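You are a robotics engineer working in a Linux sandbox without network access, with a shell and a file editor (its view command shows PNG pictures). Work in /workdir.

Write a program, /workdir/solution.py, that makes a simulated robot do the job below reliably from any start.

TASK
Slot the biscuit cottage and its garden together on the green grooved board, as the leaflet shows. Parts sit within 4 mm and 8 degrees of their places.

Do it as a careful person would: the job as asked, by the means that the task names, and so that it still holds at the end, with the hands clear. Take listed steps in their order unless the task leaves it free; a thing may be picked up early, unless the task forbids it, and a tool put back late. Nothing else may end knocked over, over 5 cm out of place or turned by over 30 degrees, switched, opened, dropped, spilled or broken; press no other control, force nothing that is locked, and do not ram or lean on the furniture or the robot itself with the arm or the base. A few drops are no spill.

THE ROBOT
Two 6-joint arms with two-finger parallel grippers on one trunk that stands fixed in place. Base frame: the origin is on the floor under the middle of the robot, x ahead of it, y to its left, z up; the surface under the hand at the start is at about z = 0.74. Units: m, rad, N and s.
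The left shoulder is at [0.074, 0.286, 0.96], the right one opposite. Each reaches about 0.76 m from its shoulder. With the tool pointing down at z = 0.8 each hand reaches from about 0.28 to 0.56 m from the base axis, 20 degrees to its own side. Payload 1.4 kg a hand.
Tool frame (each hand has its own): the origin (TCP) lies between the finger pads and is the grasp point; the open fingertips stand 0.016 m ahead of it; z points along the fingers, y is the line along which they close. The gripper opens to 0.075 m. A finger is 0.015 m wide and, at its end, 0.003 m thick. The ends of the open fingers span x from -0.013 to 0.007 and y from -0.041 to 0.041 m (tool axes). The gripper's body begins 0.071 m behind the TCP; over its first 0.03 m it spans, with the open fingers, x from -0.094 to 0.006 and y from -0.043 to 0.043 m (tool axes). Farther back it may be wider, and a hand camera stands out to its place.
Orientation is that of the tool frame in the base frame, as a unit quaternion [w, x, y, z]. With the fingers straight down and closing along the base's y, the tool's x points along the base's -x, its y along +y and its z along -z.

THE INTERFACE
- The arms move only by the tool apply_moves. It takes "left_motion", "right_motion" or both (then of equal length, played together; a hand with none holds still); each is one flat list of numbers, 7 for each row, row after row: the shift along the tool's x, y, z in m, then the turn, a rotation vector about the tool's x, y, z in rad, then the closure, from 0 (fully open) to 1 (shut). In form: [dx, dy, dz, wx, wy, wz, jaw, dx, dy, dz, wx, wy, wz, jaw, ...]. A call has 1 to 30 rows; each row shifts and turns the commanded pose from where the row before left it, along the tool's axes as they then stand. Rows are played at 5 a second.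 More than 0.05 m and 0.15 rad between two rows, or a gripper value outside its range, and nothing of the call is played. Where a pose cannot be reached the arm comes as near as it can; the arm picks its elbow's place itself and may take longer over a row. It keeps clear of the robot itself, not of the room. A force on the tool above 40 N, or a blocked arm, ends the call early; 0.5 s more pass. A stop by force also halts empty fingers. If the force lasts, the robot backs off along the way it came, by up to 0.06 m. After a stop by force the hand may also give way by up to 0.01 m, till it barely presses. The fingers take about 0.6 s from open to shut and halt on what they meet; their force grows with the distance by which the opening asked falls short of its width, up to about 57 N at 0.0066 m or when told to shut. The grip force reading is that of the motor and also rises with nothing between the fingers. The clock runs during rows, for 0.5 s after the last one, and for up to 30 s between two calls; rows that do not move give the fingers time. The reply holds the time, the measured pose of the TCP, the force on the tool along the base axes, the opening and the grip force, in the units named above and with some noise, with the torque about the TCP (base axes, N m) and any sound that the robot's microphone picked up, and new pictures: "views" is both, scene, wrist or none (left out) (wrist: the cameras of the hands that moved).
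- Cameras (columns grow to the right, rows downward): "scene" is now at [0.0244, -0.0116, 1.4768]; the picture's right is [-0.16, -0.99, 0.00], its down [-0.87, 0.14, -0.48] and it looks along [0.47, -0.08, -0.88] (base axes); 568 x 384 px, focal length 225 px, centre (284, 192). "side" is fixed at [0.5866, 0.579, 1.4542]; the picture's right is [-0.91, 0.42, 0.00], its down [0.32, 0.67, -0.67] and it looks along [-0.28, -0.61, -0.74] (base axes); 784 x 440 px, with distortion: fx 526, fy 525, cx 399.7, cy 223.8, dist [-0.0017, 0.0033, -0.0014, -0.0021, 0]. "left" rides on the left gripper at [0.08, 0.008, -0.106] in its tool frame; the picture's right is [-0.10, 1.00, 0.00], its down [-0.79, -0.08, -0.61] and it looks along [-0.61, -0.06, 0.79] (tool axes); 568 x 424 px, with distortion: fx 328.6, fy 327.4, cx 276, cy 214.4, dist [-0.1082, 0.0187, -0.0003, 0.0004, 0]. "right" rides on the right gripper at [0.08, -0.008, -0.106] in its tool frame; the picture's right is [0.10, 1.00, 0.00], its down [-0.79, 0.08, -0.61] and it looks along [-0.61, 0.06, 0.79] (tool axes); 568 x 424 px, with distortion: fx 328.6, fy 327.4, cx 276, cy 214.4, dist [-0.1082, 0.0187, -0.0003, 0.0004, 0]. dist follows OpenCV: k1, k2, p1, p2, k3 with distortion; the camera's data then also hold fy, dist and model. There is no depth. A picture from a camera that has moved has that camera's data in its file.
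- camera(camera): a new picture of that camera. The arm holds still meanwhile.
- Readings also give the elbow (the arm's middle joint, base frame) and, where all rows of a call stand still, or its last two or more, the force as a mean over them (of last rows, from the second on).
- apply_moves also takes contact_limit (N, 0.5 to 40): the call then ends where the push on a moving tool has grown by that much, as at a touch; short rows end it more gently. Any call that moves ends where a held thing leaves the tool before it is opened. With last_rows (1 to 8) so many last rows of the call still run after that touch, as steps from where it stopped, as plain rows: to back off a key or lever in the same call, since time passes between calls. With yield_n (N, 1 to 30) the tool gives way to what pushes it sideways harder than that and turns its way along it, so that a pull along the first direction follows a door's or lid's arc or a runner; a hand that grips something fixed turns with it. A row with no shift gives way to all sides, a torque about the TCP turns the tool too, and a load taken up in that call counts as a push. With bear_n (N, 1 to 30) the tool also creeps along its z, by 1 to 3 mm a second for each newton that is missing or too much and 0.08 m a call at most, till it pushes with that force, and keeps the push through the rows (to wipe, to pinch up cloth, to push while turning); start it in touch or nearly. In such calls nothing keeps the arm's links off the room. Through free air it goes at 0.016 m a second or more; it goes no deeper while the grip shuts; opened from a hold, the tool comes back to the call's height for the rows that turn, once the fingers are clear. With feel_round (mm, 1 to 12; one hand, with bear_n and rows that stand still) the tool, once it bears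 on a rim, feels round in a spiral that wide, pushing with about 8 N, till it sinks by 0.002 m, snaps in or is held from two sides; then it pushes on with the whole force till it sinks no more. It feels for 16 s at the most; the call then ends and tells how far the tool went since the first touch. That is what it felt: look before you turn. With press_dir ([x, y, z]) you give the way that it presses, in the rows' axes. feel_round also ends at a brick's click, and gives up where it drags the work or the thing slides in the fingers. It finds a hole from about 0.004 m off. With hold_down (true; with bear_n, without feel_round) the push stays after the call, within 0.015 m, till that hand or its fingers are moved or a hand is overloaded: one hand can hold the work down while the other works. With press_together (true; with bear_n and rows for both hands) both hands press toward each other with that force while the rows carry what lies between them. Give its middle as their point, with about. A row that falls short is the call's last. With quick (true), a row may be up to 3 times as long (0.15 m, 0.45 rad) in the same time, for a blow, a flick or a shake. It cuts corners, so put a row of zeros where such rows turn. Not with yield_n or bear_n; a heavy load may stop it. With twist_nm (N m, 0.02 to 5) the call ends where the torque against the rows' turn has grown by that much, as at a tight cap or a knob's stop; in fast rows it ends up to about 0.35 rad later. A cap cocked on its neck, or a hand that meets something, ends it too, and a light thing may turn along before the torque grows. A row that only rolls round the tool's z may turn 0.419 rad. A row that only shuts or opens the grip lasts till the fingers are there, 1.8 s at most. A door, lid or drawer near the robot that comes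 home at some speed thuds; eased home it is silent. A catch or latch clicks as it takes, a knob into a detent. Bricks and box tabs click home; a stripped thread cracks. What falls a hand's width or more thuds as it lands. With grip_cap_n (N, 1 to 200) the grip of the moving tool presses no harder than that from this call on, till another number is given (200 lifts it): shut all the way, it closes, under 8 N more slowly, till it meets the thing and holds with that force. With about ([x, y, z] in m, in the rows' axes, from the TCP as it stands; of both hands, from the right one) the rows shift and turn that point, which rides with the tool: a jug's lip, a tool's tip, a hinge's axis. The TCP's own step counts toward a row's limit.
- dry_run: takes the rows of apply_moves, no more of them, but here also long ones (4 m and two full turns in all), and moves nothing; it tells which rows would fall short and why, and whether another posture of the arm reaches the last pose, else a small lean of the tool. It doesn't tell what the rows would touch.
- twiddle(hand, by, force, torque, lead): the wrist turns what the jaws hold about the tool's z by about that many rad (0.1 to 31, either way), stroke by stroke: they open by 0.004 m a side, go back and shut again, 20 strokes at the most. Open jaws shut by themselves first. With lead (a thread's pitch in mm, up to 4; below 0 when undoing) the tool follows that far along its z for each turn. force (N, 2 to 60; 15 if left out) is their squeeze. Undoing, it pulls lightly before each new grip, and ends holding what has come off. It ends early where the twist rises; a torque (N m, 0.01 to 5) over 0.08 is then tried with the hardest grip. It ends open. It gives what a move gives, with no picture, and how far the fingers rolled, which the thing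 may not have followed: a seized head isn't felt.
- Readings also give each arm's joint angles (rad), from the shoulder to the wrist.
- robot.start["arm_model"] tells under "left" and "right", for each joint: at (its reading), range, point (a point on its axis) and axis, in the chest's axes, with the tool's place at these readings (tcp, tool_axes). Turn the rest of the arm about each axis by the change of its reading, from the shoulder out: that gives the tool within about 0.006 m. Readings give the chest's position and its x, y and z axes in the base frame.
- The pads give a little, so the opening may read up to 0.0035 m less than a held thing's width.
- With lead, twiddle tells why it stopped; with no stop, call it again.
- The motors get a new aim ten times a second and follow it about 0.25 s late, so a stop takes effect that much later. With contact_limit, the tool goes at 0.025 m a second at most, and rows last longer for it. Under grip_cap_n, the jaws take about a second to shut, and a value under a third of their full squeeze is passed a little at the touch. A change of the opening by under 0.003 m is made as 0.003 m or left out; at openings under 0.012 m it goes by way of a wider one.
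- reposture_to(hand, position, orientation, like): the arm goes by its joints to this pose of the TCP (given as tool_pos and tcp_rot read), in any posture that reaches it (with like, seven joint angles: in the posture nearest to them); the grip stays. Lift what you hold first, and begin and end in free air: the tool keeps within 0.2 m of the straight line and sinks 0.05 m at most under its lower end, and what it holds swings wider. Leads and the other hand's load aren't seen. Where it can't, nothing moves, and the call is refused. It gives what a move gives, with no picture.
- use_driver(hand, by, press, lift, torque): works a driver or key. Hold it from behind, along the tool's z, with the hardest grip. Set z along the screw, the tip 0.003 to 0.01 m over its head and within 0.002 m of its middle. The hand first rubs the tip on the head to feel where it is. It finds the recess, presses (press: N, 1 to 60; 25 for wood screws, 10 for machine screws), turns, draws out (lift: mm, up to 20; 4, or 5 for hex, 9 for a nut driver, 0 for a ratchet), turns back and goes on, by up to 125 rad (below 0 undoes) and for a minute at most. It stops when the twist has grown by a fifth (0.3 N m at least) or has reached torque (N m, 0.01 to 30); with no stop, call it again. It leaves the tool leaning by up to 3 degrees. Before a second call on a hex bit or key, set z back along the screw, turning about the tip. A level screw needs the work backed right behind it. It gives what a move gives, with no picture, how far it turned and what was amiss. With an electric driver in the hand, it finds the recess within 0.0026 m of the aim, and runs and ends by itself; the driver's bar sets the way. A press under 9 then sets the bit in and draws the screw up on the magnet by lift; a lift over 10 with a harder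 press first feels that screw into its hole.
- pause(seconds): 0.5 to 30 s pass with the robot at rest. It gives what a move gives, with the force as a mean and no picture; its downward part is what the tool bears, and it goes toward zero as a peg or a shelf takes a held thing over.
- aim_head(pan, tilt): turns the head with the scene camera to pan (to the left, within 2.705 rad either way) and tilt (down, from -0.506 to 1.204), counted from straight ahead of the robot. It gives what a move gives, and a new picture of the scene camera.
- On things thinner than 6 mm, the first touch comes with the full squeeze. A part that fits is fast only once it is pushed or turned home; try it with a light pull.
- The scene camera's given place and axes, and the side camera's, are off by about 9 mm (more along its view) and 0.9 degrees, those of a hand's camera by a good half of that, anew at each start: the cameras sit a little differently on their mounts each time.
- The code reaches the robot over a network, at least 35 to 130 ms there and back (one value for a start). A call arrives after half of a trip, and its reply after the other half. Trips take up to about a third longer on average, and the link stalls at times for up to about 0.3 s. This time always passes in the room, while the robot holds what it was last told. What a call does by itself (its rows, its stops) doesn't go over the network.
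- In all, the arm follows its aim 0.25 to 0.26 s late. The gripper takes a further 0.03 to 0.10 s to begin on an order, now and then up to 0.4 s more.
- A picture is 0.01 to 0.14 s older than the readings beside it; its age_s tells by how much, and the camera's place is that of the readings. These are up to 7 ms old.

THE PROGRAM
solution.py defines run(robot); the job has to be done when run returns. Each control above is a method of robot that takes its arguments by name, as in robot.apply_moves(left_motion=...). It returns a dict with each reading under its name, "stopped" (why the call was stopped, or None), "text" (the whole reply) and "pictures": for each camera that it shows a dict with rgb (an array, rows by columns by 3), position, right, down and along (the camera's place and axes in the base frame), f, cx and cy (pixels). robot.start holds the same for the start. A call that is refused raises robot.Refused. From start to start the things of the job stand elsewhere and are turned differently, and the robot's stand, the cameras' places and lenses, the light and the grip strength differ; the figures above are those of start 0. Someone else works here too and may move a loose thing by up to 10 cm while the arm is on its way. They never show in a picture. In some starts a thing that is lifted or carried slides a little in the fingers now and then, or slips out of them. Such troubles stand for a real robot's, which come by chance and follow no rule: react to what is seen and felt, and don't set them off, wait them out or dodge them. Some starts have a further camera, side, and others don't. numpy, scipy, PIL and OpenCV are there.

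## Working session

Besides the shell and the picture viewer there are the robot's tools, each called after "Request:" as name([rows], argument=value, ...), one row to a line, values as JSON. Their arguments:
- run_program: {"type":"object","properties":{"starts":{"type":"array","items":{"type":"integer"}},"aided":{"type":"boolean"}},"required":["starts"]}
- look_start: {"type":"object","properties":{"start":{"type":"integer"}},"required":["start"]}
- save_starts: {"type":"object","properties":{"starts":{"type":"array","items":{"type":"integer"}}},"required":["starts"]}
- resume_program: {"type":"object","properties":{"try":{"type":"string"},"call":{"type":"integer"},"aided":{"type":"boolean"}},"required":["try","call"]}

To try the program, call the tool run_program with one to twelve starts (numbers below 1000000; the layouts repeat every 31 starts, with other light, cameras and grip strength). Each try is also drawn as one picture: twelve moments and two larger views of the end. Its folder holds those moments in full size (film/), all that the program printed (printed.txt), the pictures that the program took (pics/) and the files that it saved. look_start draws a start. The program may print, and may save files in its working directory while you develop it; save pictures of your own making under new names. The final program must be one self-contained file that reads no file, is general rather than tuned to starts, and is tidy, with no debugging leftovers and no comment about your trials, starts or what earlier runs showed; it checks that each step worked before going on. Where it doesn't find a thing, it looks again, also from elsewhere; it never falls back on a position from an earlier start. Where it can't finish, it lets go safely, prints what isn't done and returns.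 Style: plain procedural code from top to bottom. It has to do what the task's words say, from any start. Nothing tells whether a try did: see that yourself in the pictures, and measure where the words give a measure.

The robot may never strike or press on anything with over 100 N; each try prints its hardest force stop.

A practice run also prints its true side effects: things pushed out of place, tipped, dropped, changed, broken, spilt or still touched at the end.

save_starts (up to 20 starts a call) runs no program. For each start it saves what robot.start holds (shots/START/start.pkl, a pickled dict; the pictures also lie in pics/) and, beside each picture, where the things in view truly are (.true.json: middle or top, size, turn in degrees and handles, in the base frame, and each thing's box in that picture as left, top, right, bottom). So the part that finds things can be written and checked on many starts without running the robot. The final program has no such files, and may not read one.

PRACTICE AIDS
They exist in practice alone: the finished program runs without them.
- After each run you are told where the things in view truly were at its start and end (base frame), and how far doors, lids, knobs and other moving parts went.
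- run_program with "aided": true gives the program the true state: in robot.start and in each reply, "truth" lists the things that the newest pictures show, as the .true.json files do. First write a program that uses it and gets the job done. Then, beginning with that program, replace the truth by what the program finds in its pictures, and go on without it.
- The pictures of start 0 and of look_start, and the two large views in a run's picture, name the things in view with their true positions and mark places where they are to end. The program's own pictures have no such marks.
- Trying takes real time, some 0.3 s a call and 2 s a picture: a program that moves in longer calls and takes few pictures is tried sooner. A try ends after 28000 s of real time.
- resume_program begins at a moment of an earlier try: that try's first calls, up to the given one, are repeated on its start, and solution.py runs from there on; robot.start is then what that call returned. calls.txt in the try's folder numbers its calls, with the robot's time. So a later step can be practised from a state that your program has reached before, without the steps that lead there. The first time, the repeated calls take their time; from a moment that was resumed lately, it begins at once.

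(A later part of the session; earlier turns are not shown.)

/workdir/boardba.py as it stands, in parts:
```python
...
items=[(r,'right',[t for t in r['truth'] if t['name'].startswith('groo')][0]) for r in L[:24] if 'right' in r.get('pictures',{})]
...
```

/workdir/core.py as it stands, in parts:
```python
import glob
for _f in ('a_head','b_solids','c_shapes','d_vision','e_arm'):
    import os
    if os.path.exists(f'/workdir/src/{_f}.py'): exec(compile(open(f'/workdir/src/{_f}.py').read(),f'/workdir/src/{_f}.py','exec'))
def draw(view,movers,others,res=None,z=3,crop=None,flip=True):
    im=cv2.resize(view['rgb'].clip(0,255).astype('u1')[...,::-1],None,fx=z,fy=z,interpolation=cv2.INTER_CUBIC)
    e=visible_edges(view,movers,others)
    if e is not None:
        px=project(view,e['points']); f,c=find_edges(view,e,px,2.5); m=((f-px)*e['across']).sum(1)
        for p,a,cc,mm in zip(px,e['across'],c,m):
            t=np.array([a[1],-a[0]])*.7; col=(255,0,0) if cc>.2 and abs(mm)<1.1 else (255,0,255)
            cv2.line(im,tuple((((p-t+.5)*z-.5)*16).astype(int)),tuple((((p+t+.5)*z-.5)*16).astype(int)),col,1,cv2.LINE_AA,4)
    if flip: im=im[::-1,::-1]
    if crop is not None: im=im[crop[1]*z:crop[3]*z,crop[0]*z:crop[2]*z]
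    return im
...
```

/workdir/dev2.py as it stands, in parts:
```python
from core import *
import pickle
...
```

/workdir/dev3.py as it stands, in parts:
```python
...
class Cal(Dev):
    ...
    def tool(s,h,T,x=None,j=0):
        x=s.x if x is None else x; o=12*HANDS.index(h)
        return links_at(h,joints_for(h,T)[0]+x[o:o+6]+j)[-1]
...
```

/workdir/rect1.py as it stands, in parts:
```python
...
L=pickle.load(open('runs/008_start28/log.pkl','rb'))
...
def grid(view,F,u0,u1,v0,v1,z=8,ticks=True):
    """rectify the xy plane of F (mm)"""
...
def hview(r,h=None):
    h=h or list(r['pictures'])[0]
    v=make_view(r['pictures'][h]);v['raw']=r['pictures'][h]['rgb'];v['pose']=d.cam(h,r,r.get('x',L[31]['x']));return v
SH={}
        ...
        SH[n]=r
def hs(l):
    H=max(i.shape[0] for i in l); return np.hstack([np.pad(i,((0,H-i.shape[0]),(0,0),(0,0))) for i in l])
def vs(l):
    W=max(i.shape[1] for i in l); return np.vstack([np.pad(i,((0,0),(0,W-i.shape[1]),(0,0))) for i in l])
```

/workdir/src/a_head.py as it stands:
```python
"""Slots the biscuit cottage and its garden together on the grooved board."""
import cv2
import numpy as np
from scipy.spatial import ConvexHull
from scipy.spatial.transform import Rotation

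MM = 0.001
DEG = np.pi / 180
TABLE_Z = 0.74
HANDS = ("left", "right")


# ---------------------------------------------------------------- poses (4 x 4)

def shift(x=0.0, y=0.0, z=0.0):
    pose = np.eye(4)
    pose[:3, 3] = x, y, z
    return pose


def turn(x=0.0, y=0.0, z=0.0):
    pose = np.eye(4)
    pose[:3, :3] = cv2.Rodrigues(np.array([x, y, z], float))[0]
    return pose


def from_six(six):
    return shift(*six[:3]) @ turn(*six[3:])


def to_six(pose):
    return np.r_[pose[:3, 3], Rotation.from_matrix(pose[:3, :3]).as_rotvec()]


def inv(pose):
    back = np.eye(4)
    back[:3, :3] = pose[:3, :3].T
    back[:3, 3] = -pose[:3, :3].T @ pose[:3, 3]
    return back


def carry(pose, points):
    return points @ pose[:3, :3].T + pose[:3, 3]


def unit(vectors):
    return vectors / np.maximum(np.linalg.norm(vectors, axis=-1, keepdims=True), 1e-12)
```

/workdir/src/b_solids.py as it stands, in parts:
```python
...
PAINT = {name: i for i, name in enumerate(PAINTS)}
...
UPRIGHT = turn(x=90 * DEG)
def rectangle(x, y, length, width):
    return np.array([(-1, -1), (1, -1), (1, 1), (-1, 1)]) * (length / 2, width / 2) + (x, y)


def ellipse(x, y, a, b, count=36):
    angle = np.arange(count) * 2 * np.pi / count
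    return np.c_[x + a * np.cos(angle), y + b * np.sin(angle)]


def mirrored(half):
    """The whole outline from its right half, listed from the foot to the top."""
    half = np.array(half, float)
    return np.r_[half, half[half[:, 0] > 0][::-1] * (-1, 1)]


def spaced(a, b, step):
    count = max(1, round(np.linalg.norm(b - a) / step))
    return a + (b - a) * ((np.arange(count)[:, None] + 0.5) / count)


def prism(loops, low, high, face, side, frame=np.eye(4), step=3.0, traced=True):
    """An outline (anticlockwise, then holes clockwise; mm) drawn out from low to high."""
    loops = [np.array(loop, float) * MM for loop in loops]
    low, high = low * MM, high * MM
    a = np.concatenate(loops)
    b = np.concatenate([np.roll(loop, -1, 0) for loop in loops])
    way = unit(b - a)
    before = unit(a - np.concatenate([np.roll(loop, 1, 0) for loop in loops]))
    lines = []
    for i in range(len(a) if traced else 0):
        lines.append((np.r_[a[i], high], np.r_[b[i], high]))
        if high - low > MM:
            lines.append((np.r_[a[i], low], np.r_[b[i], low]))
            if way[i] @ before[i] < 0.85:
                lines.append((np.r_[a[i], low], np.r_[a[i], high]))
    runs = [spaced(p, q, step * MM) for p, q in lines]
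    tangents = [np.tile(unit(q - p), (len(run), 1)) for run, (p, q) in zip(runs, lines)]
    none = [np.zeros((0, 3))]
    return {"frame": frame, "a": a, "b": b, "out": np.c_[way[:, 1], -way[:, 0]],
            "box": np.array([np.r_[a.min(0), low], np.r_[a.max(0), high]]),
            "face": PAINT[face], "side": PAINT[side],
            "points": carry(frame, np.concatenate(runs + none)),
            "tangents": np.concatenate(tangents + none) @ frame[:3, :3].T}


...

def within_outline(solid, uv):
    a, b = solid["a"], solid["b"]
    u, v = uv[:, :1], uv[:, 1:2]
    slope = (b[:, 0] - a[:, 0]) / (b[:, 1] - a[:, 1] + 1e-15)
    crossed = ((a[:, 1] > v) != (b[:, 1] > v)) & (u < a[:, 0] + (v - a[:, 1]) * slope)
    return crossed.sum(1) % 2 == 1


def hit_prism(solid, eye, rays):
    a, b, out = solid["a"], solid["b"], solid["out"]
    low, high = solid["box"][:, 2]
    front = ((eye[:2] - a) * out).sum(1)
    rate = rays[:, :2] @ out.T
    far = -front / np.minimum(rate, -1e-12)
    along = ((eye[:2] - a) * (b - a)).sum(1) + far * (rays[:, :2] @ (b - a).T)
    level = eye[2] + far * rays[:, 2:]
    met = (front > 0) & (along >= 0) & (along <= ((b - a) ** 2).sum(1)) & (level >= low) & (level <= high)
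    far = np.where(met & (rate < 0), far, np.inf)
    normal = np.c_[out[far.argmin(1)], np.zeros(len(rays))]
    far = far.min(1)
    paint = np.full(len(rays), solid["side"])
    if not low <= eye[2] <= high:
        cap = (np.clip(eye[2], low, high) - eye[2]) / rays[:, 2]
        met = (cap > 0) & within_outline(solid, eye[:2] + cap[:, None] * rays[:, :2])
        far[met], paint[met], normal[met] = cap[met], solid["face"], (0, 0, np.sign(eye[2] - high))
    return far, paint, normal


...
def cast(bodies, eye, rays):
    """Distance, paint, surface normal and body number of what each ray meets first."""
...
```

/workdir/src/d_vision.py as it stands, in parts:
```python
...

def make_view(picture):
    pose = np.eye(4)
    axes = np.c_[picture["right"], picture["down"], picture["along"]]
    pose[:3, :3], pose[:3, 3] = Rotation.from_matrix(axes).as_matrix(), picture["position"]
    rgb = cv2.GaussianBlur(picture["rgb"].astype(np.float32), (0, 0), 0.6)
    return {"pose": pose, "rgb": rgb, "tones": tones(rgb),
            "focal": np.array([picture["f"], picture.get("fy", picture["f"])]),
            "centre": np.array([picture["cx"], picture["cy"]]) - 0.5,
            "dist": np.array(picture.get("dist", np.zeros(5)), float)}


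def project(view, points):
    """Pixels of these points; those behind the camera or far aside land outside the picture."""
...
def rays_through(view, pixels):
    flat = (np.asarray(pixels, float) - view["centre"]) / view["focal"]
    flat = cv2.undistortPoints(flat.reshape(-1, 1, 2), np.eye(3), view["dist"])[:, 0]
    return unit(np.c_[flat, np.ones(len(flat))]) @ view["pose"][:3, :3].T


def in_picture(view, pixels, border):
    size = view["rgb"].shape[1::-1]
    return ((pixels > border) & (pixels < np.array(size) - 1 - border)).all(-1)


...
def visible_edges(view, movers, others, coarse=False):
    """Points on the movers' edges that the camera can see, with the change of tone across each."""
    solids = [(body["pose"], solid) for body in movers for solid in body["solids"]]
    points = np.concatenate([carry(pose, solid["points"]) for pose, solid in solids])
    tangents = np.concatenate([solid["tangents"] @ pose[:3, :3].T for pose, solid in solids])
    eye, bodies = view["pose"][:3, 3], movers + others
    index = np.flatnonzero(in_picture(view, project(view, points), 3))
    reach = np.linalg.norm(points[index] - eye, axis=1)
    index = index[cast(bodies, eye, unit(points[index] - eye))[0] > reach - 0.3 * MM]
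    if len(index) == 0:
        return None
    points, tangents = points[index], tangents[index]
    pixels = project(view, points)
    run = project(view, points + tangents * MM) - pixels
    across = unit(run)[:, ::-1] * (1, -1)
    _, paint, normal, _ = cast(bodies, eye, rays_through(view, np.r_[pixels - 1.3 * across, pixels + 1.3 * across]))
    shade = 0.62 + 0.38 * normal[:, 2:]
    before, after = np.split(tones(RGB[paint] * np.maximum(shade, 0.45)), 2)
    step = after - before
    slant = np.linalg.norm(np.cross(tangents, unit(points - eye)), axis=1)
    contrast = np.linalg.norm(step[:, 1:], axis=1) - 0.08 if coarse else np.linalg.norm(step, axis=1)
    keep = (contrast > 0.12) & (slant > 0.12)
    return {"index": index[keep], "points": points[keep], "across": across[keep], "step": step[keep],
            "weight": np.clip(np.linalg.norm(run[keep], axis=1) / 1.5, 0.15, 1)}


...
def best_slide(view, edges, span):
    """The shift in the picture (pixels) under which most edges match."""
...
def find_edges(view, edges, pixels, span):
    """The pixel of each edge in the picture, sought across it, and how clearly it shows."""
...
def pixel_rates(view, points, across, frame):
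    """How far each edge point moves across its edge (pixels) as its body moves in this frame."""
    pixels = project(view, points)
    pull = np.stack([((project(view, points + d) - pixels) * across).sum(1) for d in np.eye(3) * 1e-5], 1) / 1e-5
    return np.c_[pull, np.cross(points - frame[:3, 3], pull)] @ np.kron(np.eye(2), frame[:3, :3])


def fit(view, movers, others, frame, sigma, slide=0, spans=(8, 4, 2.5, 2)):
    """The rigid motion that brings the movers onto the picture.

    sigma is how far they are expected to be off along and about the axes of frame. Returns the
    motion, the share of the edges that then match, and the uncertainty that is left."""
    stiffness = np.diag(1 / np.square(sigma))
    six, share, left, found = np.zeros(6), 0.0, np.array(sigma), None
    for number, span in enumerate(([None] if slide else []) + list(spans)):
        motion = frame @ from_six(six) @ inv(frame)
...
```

View /workdir/v/a.png

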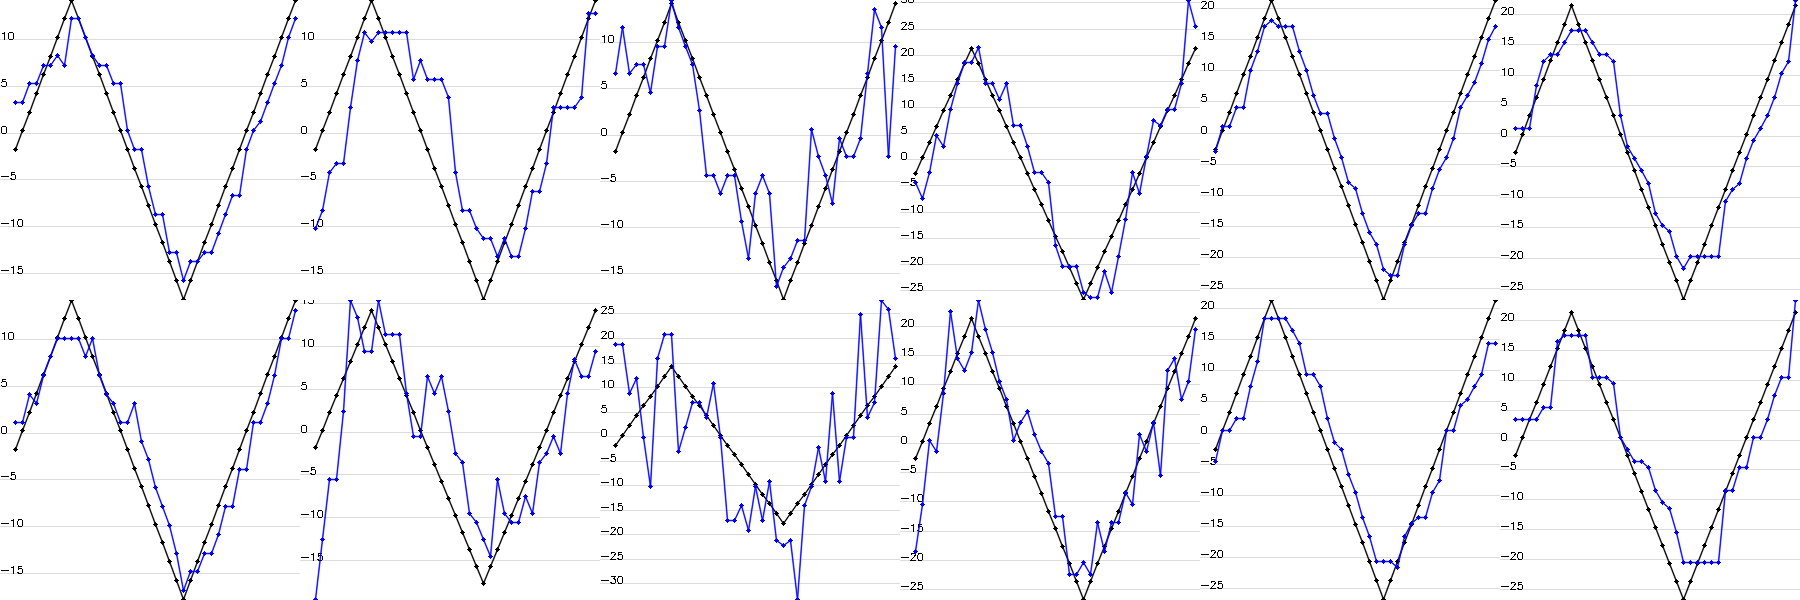

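```bash
cd /workdir
cat > t.py <<'E'
from rect1 import *
a=[]
for i in (25,30):
    a.append(grid(hview(L[i]),shift(.312,.141,.748)@turn(z=-92*DEG),-66,66,-40,40,z=6.5))
def tri2(obs):
    A=np.zeros((3,3));b=np.zeros(3)
    for v,px in obs:
        r=rays_through(v,[px])[0];M=np.eye(3)-np.outer(r,r);A+=M;b+=M@v['pose'][:3,3]
    return np.linalg.solve(A,b)
g=tri2([(hview(L[182]),(567-127,423-290)),(hview(L[138]),(567-68,423-152)),(hview(SH['fence']),(567-386,423-388))]);print(g)
b=[]
for r in (SH['fence'],L[138],L[182]):
    v=hview(r);z=unit(v['pose'][:3,3]-g);x=unit(np.cross([0,0,1],z));F=np.eye(4);F[:3,:3]=np.c_[x,np.cross(z,x),z];F[:3,3]=g;print(np.arcsin(z[2])/DEG)
    b.append(grid(v,F,-18,18,-18,18,z=12))
cv2.imwrite('v/a.png',vs([hs(a),hs(b)]))
E
python t.py && echo ok
```

```text
[ 0.25949925 -0.36013823  0.74998415]
14.391906242117212
33.27408003384251
55.833173374668085
ok
```

View /workdir/v/a.png

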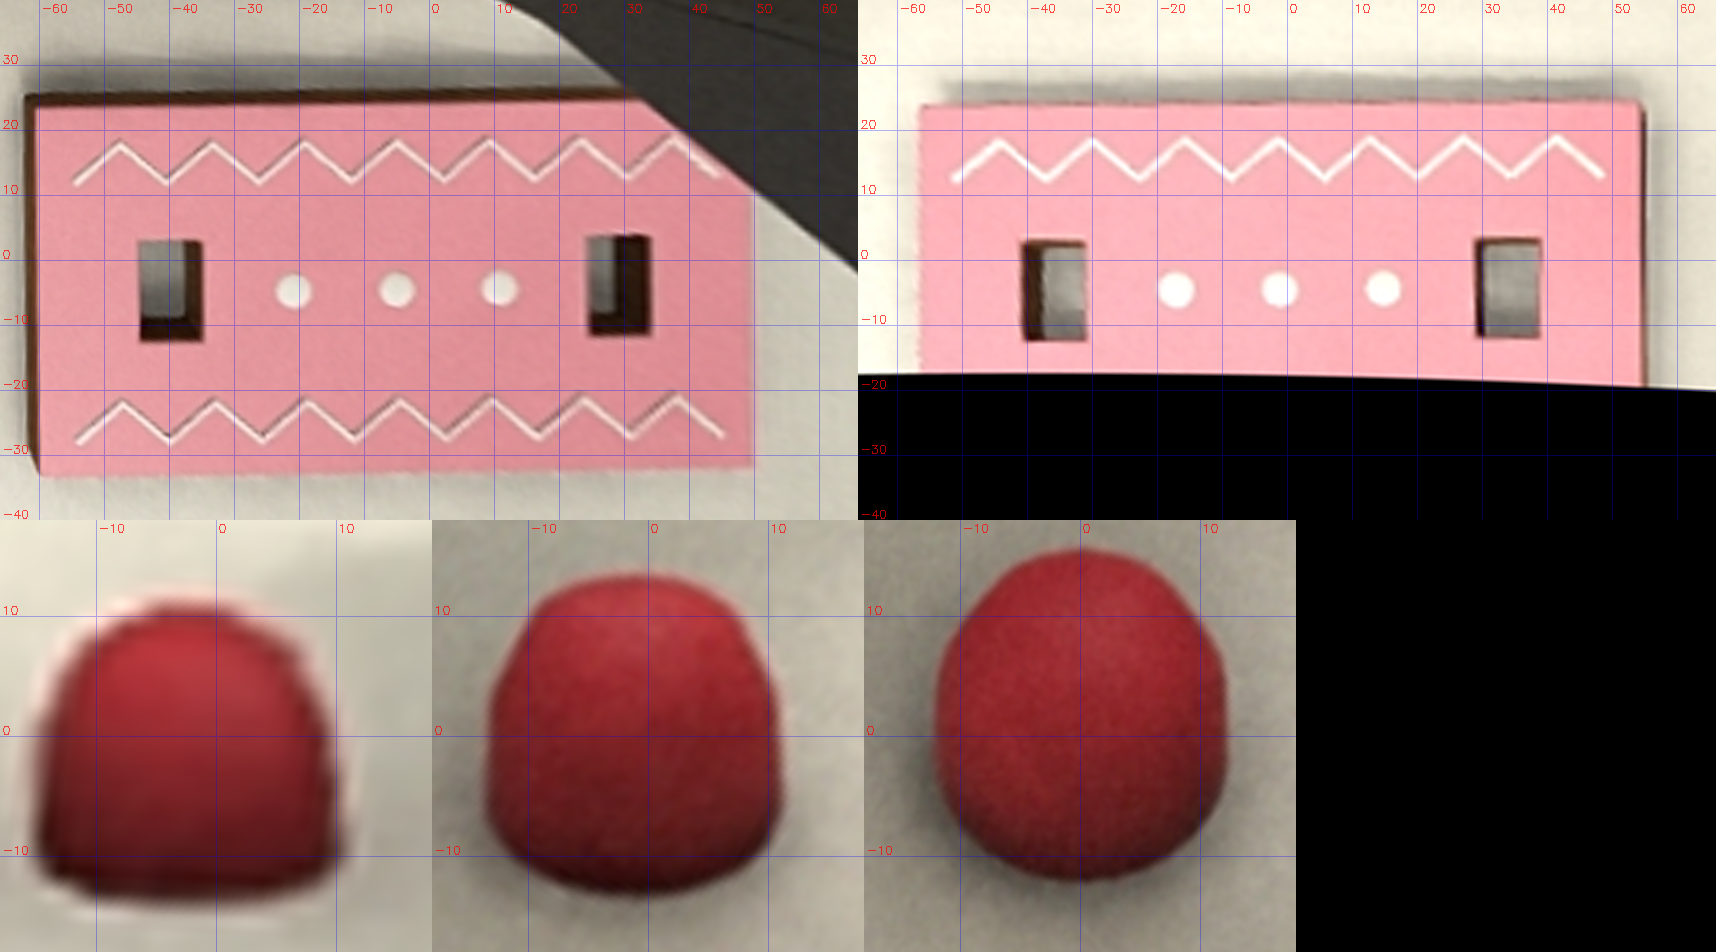

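```bash
cd /workdir && cp -r src src_old && python - <<'E'
import re
a=open('src/a_head.py').read()
a=a.replace("from scipy.spatial import ConvexHull\n","from scipy.spatial import ConvexHull, cKDTree\n")
a=a.replace('''def unit(vectors):''','''def adjoint(pose):
    """Takes a small motion (shift, turn) from the pose's own axes to the outer ones."""
    matrix = np.kron(np.eye(2), pose[:3, :3])
    matrix[:3, 3:] = np.cross(pose[:3, 3], pose[:3, :3].T).T
    return matrix


def unit(vectors):''')
open('src/a_head.py','w').write(a)
b=open('src/b_solids.py').read()
i=b.index('def prism(');j=b.index('def within_outline')
b=b[:i]+'''def within_outline(a, b, uv):
    u, v = uv[:, :1], uv[:, 1:2]
    slope = (b[:, 0] - a[:, 0]) / (b[:, 1] - a[:, 1] + 1e-15)
    crossed = ((a[:, 1] > v) != (b[:, 1] > v)) & (u < a[:, 0] + (v - a[:, 1]) * slope)
    return crossed.sum(1) % 2 == 1


def prism(loops, low, high, face, side, frame=np.eye(4), step=3.0):
    """An outline (anticlockwise, then holes clockwise; mm) drawn out from low to high.

    Its edge points are what pictures are matched with; its skin is what the hands keep clear of."""
    loops = [np.array(loop, float) * MM for loop in loops]
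    low, high, step = low * MM, high * MM, step * MM
    a = np.concatenate(loops)
    b = np.concatenate([np.roll(loop, -1, 0) for loop in loops])
    way = unit(b - a)
    before = unit(a - np.concatenate([np.roll(loop, 1, 0) for loop in loops]))
    levels = (low, high) if high - low > MM else (high,)
    lines = [(np.r_[p, z], np.r_[q, z]) for p, q in zip(a, b) for z in levels]
    lines += [(np.r_[p, low], np.r_[p, high]) for p in a[(way * before).sum(1) < 0.85] if len(levels) == 2]
    runs = [spaced(p, q, step) for p, q in lines]
    tangents = np.concatenate([np.tile(unit(q - p), (len(run), 1)) for run, (p, q) in zip(runs, lines)])
    points = np.concatenate(runs)
    grid = np.mgrid[a[:, 0].min():a[:, 0].max():0.004, a[:, 1].min():a[:, 1].max():0.004].reshape(2, -1).T
    grid = grid[within_outline(a, b, grid)]
    skin = np.concatenate([points] + [np.c_[grid, np.full(len(grid), z)] for z in levels])
    return {"frame": frame, "a": a, "b": b, "out": np.c_[way[:, 1], -way[:, 0]],
            "box": np.array([np.r_[a.min(0), low], np.r_[a.max(0), high]]),
            "face": PAINT[face], "side": PAINT[side], "skin": carry(frame, skin),
            "points": carry(frame, points), "tangents": tangents @ frame[:3, :3].T, "normals": 0 * points}


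def lump(corners, paint, step):
    """The convex body round these corners (mm), with a skin of points this far apart."""
    corners = np.array(corners, float) * MM
    hull = ConvexHull(corners)
    skin = np.concatenate([spaced(p, c, step * MM / 2) for a, b, c in corners[hull.simplices]
                           for p in spaced(a, b, step * MM / 2)])
    skin = np.r_[corners, skin]
    skin = skin[np.unique(np.round(skin / (step * MM)), axis=0, return_index=True)[1]]
    none = np.zeros((0, 3))
    return {"frame": np.eye(4), "planes": np.unique(hull.equations.round(7), axis=0), "face": PAINT[paint],
            "box": np.array([corners.min(0), corners.max(0)]), "skin": skin,
            "points": none, "tangents": none, "normals": none}


def dome(profile, paint):
    """A round body from its (radius, height) profile; its outline in a picture depends on the view."""
    profile = np.array(profile, float)
    solid = lump([(x, y, z) for radius, z in profile for x, y in ellipse(0, 0, radius, radius, 20)], paint, 4)
    ring = ellipse(0, 0, 1, 1, 30)
    points = [np.c_[ring * profile[0, 0], np.zeros(len(ring))]]
    tangents, normals = [np.c_[ring[:, ::-1] * (-1, 1), np.zeros(len(ring))]], [0 * points[0]]
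    for a, b in zip(profile, profile[1:]):
        up, out = unit(b - a) * (-1, 1)
        for radius, z in spaced(a, b, 2.5):
            points.append(np.c_[ring * radius, np.full(len(ring), z)])
            normals.append(np.c_[ring * out, np.full(len(ring), up)])
            tangents.append(0 * points[0])
    return dict(solid, points=np.concatenate(points) * MM, tangents=np.concatenate(tangents),
                normals=np.concatenate(normals))


'''+b[b.index('def hit_prism'):]
b=b.replace("within_outline(solid, eye","within_outline(a, b, eye")
open('src/b_solids.py','w').write(b)
E
cat > src/c_shapes.py <<'E'
# ---------------------------------------------------------------- the kit (mm)
# A standing biscuit has x along it, y through it and z up from the middle of its foot.

LAWN_TOP, RACK_TOP, RAIL = 5, 8, 9
SLOPE = np.arctan2(38, 56)
SLOPE_FRAME = shift(z=100 * MM) @ turn(y=SLOPE) @ shift(x=42.5 * MM)
TAB = carry(SLOPE_FRAME, np.array([(7, 0, 0), (7, 0, 9), (4, 0, 13), (-4, 0, 13), (-7, 0, 9), (-7, 0, 0)]) * MM)
TIERS = [(34, 0), (34, 10), (36, 18), (23, 36), (29, 36), (17, 58), (21.5, 58)]
HALF_OUTLINES = {
    "wall": [(54, 0), (54, 60), (41.6, 60), (39.6, 57), (39.6, 30.5), (30.4, 30.5), (30.4, 57), (28.4, 60)],
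    "gable": [(27, 0), (27, 11), (31.4, 17), (31.4, 31), (40.6, 31), (40.6, 17), (45, 11), (45, 0), (56, 0), (56, 62),
              *(TAB[:, ::2] / MM), (3.8, 97.4), (3.8, 115.5), (2.3, 118)],
    "cleft tree": TIERS + [(13, 72), (6.6, 72), (4.6, 69), (4.6, 38)],
    "pointed tree": [(4.6, 39), (4.6, 17), (9, 11), (9, 0)] + TIERS + [(0, 90)],
    "toadstool": [(11, 0), (11, 10), (9, 24), (22, 24), (20.3, 33.2), (15.6, 41), (8.4, 46.2), (0, 48)],
    "frog": [(22, 0), (22, 11), (27, 19.5), (19, 26.5), (21, 38.5), (18.5, 50), (14, 54), (8.5, 53.5), (4, 48.5),
             (0, 47.5)],
    "gate": [(22, 0), (22, 30), (20.3, 36.1), (15.6, 41.3), (8.4, 44.8), (0, 46)],
    "fence": [(34, 0), (34, 30), (25.5, 38), (17, 30), (8.5, 38), (0, 30)],
}
ICING = {"cleft tree": "leaf", "pointed tree": "fir", "toadstool": "red", "frog": "leaf", "gate": "yellow"}
GROOVE_LENGTH = {"wall": 115.1, "gable": 119.1, "cleft tree": 79.4, "pointed tree": 79.4, "toadstool": 29.2,
                 "frog": 51.3, "gate": 51.3, "fence": 75.2}

# Kind, x, y and heading in degrees of each groove.
BOARD_GROOVES = [("cleft tree", 84.3, 55.5, 0), ("wall", -81, 35.5, 90), ("wall", -9, 35.5, 90),
                 ("toadstool", -85, -52.5, 0), ("frog", 62, -34.5, 0), ("gate", 0, -91.5, 0),
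                 ("fence", -132, -39.5, 90), ("fence", 132, -39.5, 90), ("fence", -72, -91.5, 0), ("fence", 72, -91.5, 0)]
RACK_GROOVES = {
    "house rack": [("wall", 0, -63, 0), ("wall", 0, -21, 0), ("gable", 0, 21, 0), ("gable", 0, 63, 0)],
    "garden rack": [("fence", -46, -90, 0), ("fence", 46, -90, 0), ("fence", -46, -45, 0), ("fence", 46, -45, 0),
                    ("gate", -46, 0, 0), ("toadstool", 46, 0, 0), ("frog", -46, 45, 0), ("cleft tree", 46, 45, 0),
                    ("pointed tree", -46, 90, 0)],
}
PATH = [(-54, -5.5), (-45.7, -43.6), (-14.2, -65.1), (-8.6, -95), (9.9, -93), (2.3, -54.6), (-30, -32.6), (-36.6, -1.7)]


def spot(x, y, z, heading):
    return shift(x * MM, y * MM, z * MM) @ turn(z=heading * DEG)


def grooved_plate(length, width, top, grooves, paint, rail_paint):
    return [prism([rectangle(0, 0, length, width)], 0, top, paint, paint, step=4)] + [
        prism([rectangle(0, 0, GROOVE_LENGTH[kind], 14.7)], 0, RAIL, rail_paint, paint, spot(x, y, top, heading), 4)
        for kind, x, y, heading in grooves]


SHAPES = {kind: [prism([mirrored(half)], -4, 4, ICING.get(kind, "biscuit"), "biscuit", UPRIGHT, 2.5)]
          for kind, half in HALF_OUTLINES.items()}
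SHAPES["roof"] = [prism([rectangle(0, 0, 112, 58), rectangle(-35, 0, 10, 15.6)[::-1], rectangle(35, 0, 10, 15.6)[::-1]],
                        0, 8, "pink", "biscuit")]
SHAPES["gumdrop"] = [dome([(12.2, 0), (12.1, 5), (11.7, 10), (10.5, 14.5), (8.7, 18.5), (5, 21.2), (1, 22)], "red")]
SHAPES["house rack"] = grooved_plate(132, 166, RACK_TOP, RACK_GROOVES["house rack"], "rack", "rack")
SHAPES["garden rack"] = grooved_plate(184, 220, RACK_TOP, RACK_GROOVES["garden rack"], "rack", "rack")
SHAPES["board"] = grooved_plate(290, 215, LAWN_TOP, BOARD_GROOVES, "lawn", "rail") + [
    prism([ellipse(65.4, -43.5, 42.2, 33.5, 60)], LAWN_TOP, LAWN_TOP + 0.05, "pond", "pond"),
    prism([PATH], LAWN_TOP, LAWN_TOP + 0.05, "path", "path")]
SKINS = {kind: np.concatenate([solid["skin"] for solid in solids]) for kind, solids in SHAPES.items()}

# Where the parts belong in the board's frame, and the order of the leaflet's steps.
HOUSE = spot(-45, 35.5, LAWN_TOP, 0)
PLACES = {kind: [spot(x, y, LAWN_TOP, heading) for k, x, y, heading in BOARD_GROOVES if k == kind]
          for kind, *_ in BOARD_GROOVES}
PLACES["pointed tree"] = [PLACES["cleft tree"][0] @ turn(z=90 * DEG)]
PLACES["gable"] = [HOUSE @ shift(y=y * MM) for y in (-35, 35)]
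PLACES["roof"] = [HOUSE @ turn(z=side) @ SLOPE_FRAME @ turn(z=90 * DEG) for side in (0, np.pi)]
PLACES["gumdrop"] = [gable @ shift(z=101 * MM) for gable in PLACES["gable"]]
ORDER = ["cleft tree", "wall", "pointed tree", "gable", "roof", "toadstool", "frog", "gumdrop", "gate", "fence"]


E
cat > src/d_arm.py <<'E'
# ---------------------------------------------------------------- the arms' geometry

SHOULDER = {"left": np.array([0.06, 0.3, 0.96]), "right": np.array([0.06, -0.3, 0.96])}
UPPER, FORE, KINK, WRIST, HAND, CRANK, OUTSET = 0.264, 0.2522, 0.2402, 0.074, 0.1663, 0.044, 0.02
JOINT_AXES = (2, 1, 1, 1, 2, 2)
JOINT_LOW = np.array([-2.5, -1.536, 0.45, -1.536, -1.536, -2.059])
JOINT_HIGH = np.array([2.5, 2.059, 3.054, 1.536, 1.536, 2.059])
DOWN = turn(y=np.pi)
FULL_OPENING, FINGERTIP = 0.075, 0.015


def box_corners(xs, ys, zs):
    return [(x, y, z) for x in xs for y in ys for z in zs]


def finger(side):
    """One finger, from its inner face outward; each section is (z, x of its back, thickness)."""
    sections = [[(x, side * y, z) for x in (back, 6) for y in (0, thickness)]
                for z, back, thickness in ((15, -7, 3), (-15, -33, 9), (-37, -57, 18), (-53, -96, 28), (-72, -96, 28))]
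    return [lump(sections[0] + sections[1], "finger", 3), lump(sections[1] + sections[2], "finger", 6),
            lump(sections[2] + sections[3] + sections[4], "finger", 10)]


FINGERS = {side: finger(side) for side in (-1, 1)}
PALM = [lump(box_corners((-96, 6), (-45, 45), (-100, -62)), "finger", 12),
        lump([(x, y, z) for x, y in ellipse(-44, 0, 33, 33, 8) for z in (-100, -205)], "finger", 16)]
HAND_CAMERA = [lump(box_corners((66, 110), (-26, 26), (-138, -96)), "finger", 12),
               lump(box_corners((-10, 66), (-10, 10), (-132, -114)), "finger", 14)]
LINKS = {2: [lump([(x, y, z + 0.245 * x) for x in (0, 245) for y, z in ellipse(0, 0, 42, 42, 6)], "finger", 30)],
         3: [lump(box_corners((-35, 110), (-36, 36), (-40, 75)), "finger", 24)]}


def joints_for(hand, tool):
    """The six joint angles (elbow up) for this tool pose; a pose out of reach gives a straight elbow."""
    x_axis, z_axis = tool[:3, 0], tool[:3, 2]
    wrist = tool[:3, 3] - CRANK * x_axis - HAND * z_axis - SHOULDER[hand]
    pan = np.arctan2(wrist[1], wrist[0])
    outward, aside = np.array([np.cos(pan), np.sin(pan), 0]), np.array([-np.sin(pan), np.cos(pan), 0])
    pitch = np.arctan2(-z_axis[2], z_axis @ outward)
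    out = np.hypot(wrist[0], wrist[1]) - OUTSET - WRIST * np.cos(pitch)
    up = wrist[2] + WRIST * np.sin(pitch)
    span = np.hypot(out, up)
    lift = np.arctan2(out, up) - np.arccos(min((UPPER ** 2 + span ** 2 - FORE ** 2) / (2 * UPPER * span), 1))
    elbow = KINK + np.arccos(np.clip((span ** 2 - UPPER ** 2 - FORE ** 2) / (2 * UPPER * FORE), -1, 1))
    x_unrolled = -np.sin(pitch) * outward - (0, 0, np.cos(pitch))
    y_unrolled = z_axis[[1, 2, 0]] * x_unrolled[[2, 0, 1]] - z_axis[[2, 0, 1]] * x_unrolled[[1, 2, 0]]
    roll = np.arctan2(y_unrolled @ x_axis, x_unrolled @ x_axis)
    yaw = np.arcsin(np.clip(z_axis @ aside, -1, 1))
    return np.array([pan, lift, elbow, pitch - lift - elbow + np.pi / 2, yaw, roll])


def leeway(joints):
    """How far the joints stay from the ends of their ranges (rad)."""
    return min((joints - JOINT_LOW).min(), (JOINT_HIGH - joints).min())


def links_at(hand, joints):
    """The frames of the six joints, and last the tool's."""
    pan, lift, elbow, pitch, yaw, roll = joints
    frames = [shift(*SHOULDER[hand]) @ turn(z=pan)]
    for step in (shift(x=OUTSET) @ turn(y=lift),
                 shift(z=UPPER) @ turn(y=elbow - np.pi / 2),
                 shift(x=FORE * np.cos(KINK), z=FORE * np.sin(KINK)) @ turn(y=pitch),
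                 shift(x=WRIST) @ turn(z=yaw),
                 turn(y=np.pi / 2) @ turn(z=roll),
                 shift(x=CRANK, z=HAND)):
        frames.append(frames[-1] @ step)
    return frames


def arm_bodies(hand, joints, opening):
    """The fingers, palm, wrist, forearm and (last) camera as bodies."""
    links = links_at(hand, joints)
    return ([{"pose": links[-1] @ shift(y=side * opening / 2), "solids": FINGERS[side]} for side in (-1, 1)]
            + [{"pose": links[-1], "solids": PALM}]
            + [{"pose": links[number], "solids": solids} for number, solids in LINKS.items()]
            + [{"pose": links[-1], "solids": HAND_CAMERA}])


def skin_of(bodies):
    return np.concatenate([carry(body["pose"], solid["skin"]) for body in bodies for solid in body["solids"]])


E
rm src/e_arm.py; git mv 2>/dev/null; mv src/d_vision.py src/e_vision.py
python - <<'E'
v=open('/workdir/src/e_vision.py').read()
v=v.replace('''def make_view(picture):
    pose = np.eye(4)
    axes = np.c_[picture["right"], picture["down"], picture["along"]]
    pose[:3, :3], pose[:3, 3] = Rotation.from_matrix(axes).as_matrix(), picture["position"]
    rgb''','''def camera_pose(picture):
    pose = shift(*picture["position"])
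    pose[:3, :3] = Rotation.from_matrix(np.c_[picture["right"], picture["down"], picture["along"]]).as_matrix()
    return pose


def make_view(picture):
    rgb''').replace('return {"pose": pose, "rgb"','return {"pose": camera_pose(picture), "rgb"')
v=v.replace('''    tangents = np.concatenate([solid["tangents"] @ pose[:3, :3].T for pose, solid in solids])
    eye, bodies = view["pose"][:3, 3], movers + others
    index = np.flatnonzero(in_picture(view, project(view, points), 3))
''','''    tangents, normals = (np.concatenate([solid[key] @ pose[:3, :3].T for pose, solid in solids])
                         for key in ("tangents", "normals"))
    eye, bodies = view["pose"][:3, 3], movers + others
    sight = unit(points - eye)
    tangents = tangents + np.cross(normals, sight)
    index = np.flatnonzero(in_picture(view, project(view, points), 3) & (np.abs((normals * sight).sum(1)) < 0.11))
''').replace("cast(bodies, eye, unit(points[index] - eye))[0]","cast(bodies, eye, sight[index])[0]")
v=v.replace("np.cross(tangents, unit(points - eye))","np.cross(tangents, sight[index])")
v=v.replace('''    return {"index": index[keep], "points"''','''    if keep.sum() < 6:
        return None
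    return {"points"''')
v=v[:v.index('def fit(')]+'''def fit(view, movers, others, frame, prior):
    """The small motion, in frame, that brings the movers onto the picture.

    prior is the covariance of that motion. Returns it with the covariance that is left, the share
    of the edges that then match and their number; None where the movers are out of sight."""
    edges = visible_edges(view, movers, others)
    if edges is None:
        return None
    rates = pixel_rates(view, edges["points"], edges["across"], frame)
    doubt = 3 * np.sqrt(np.percentile(((rates @ prior) * rates).sum(1), 80))
    spans = [span for span in (30, 20, 12, 8, 4) if span < 1.5 * doubt] + [2.5, 2]
    stiffness, six = np.linalg.inv(prior), np.zeros(6)
    for span in [None] * int(doubt > 10) + spans:
        motion = frame @ from_six(six) @ inv(frame)
        moved = [dict(body, pose=motion @ body["pose"]) for body in movers]
        edges = visible_edges(view, moved, others, span is None or span > 5) or visible_edges(view, moved, others)
        if edges is None:
            return None
        pixels = project(view, edges["points"])
        if span is None:
            found, clear, spread = pixels + best_slide(view, edges, min(doubt, 48)), np.full(len(pixels), 0.1), 50
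        else:
            (found, clear), spread = find_edges(view, edges, pixels, span), span / 2
        home = carry(inv(motion), edges["points"])
        for _ in range(4):
            points = carry(frame @ from_six(six) @ inv(frame), home)
            miss = ((found - project(view, points)) * edges["across"]).sum(1)
            rates = pixel_rates(view, points, edges["across"], frame @ from_six(six))
            weight = edges["weight"] * clear / (1 + (miss / spread) ** 2) ** 2
            normal = rates.T @ (rates * weight[:, None]) + stiffness
            six = six + np.linalg.solve(normal, rates.T @ (weight * miss) - stiffness @ six)
    share = edges["weight"] @ ((np.abs(miss) < 1.1) * (clear > 0.2)) / edges["weight"].sum()
    return {"six": six, "cov": np.linalg.inv(normal), "share": share, "count": edges["weight"].sum()}


'''
open('/workdir/src/e_vision.py','w').write(v)
c=open('/workdir/core.py').read()
old=c.replace("/workdir/src/","/workdir/src_old/")
open('/workdir/core_old.py','w').write(old)
c=c[c.index('def draw'):]
open('/workdir/core.py','w').write('''import glob
for _f in sorted(glob.glob('/workdir/src/*.py')): exec(compile(open(_f).read(),_f,'exec'))
np.set_printoptions(suppress=True,linewidth=200)
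'''+c+'''
def hs(l):
    H=max(i.shape[0] for i in l); return np.hstack([np.pad(i,((0,H-i.shape[0]),(0,0),(0,0))) for i in l])
def vs(l):
    W=max(i.shape[1] for i in l); return np.vstack([np.pad(i,((0,0),(0,W-i.shape[1]),(0,0))) for i in l])
''')
E
sed -i 's/from core import/from core_old import/' dev2.py boardfit.py boardba.py armcal*.py 2>/dev/null; time python -c "
from core import *
print({k:len(v) for k,v in SKINS.items()}, len(skin_of(arm_bodies('left',np.zeros(6),.02))))
q=np.array([.3,.4,1.2,.8,.4,-.7]);print(joints_for('left',links_at('left',q)[-1]))"
```

```text
{'wall': 1162, 'gable': 1644, 'cleft tree': 774, 'pointed tree': 805, 'toadstool': 334, 'frog': 486, 'gate': 382, 'fence': 519, 'roof': 1124, 'gumdrop': 157, 'house rack': 4592, 'garden rack': 7484, 'board': 11422} 1838
[ 0.3  0.4  1.2  0.8  0.4 -0.7]
real	0m0.380s
user	0m0.521s
sys	0m0.036s
```

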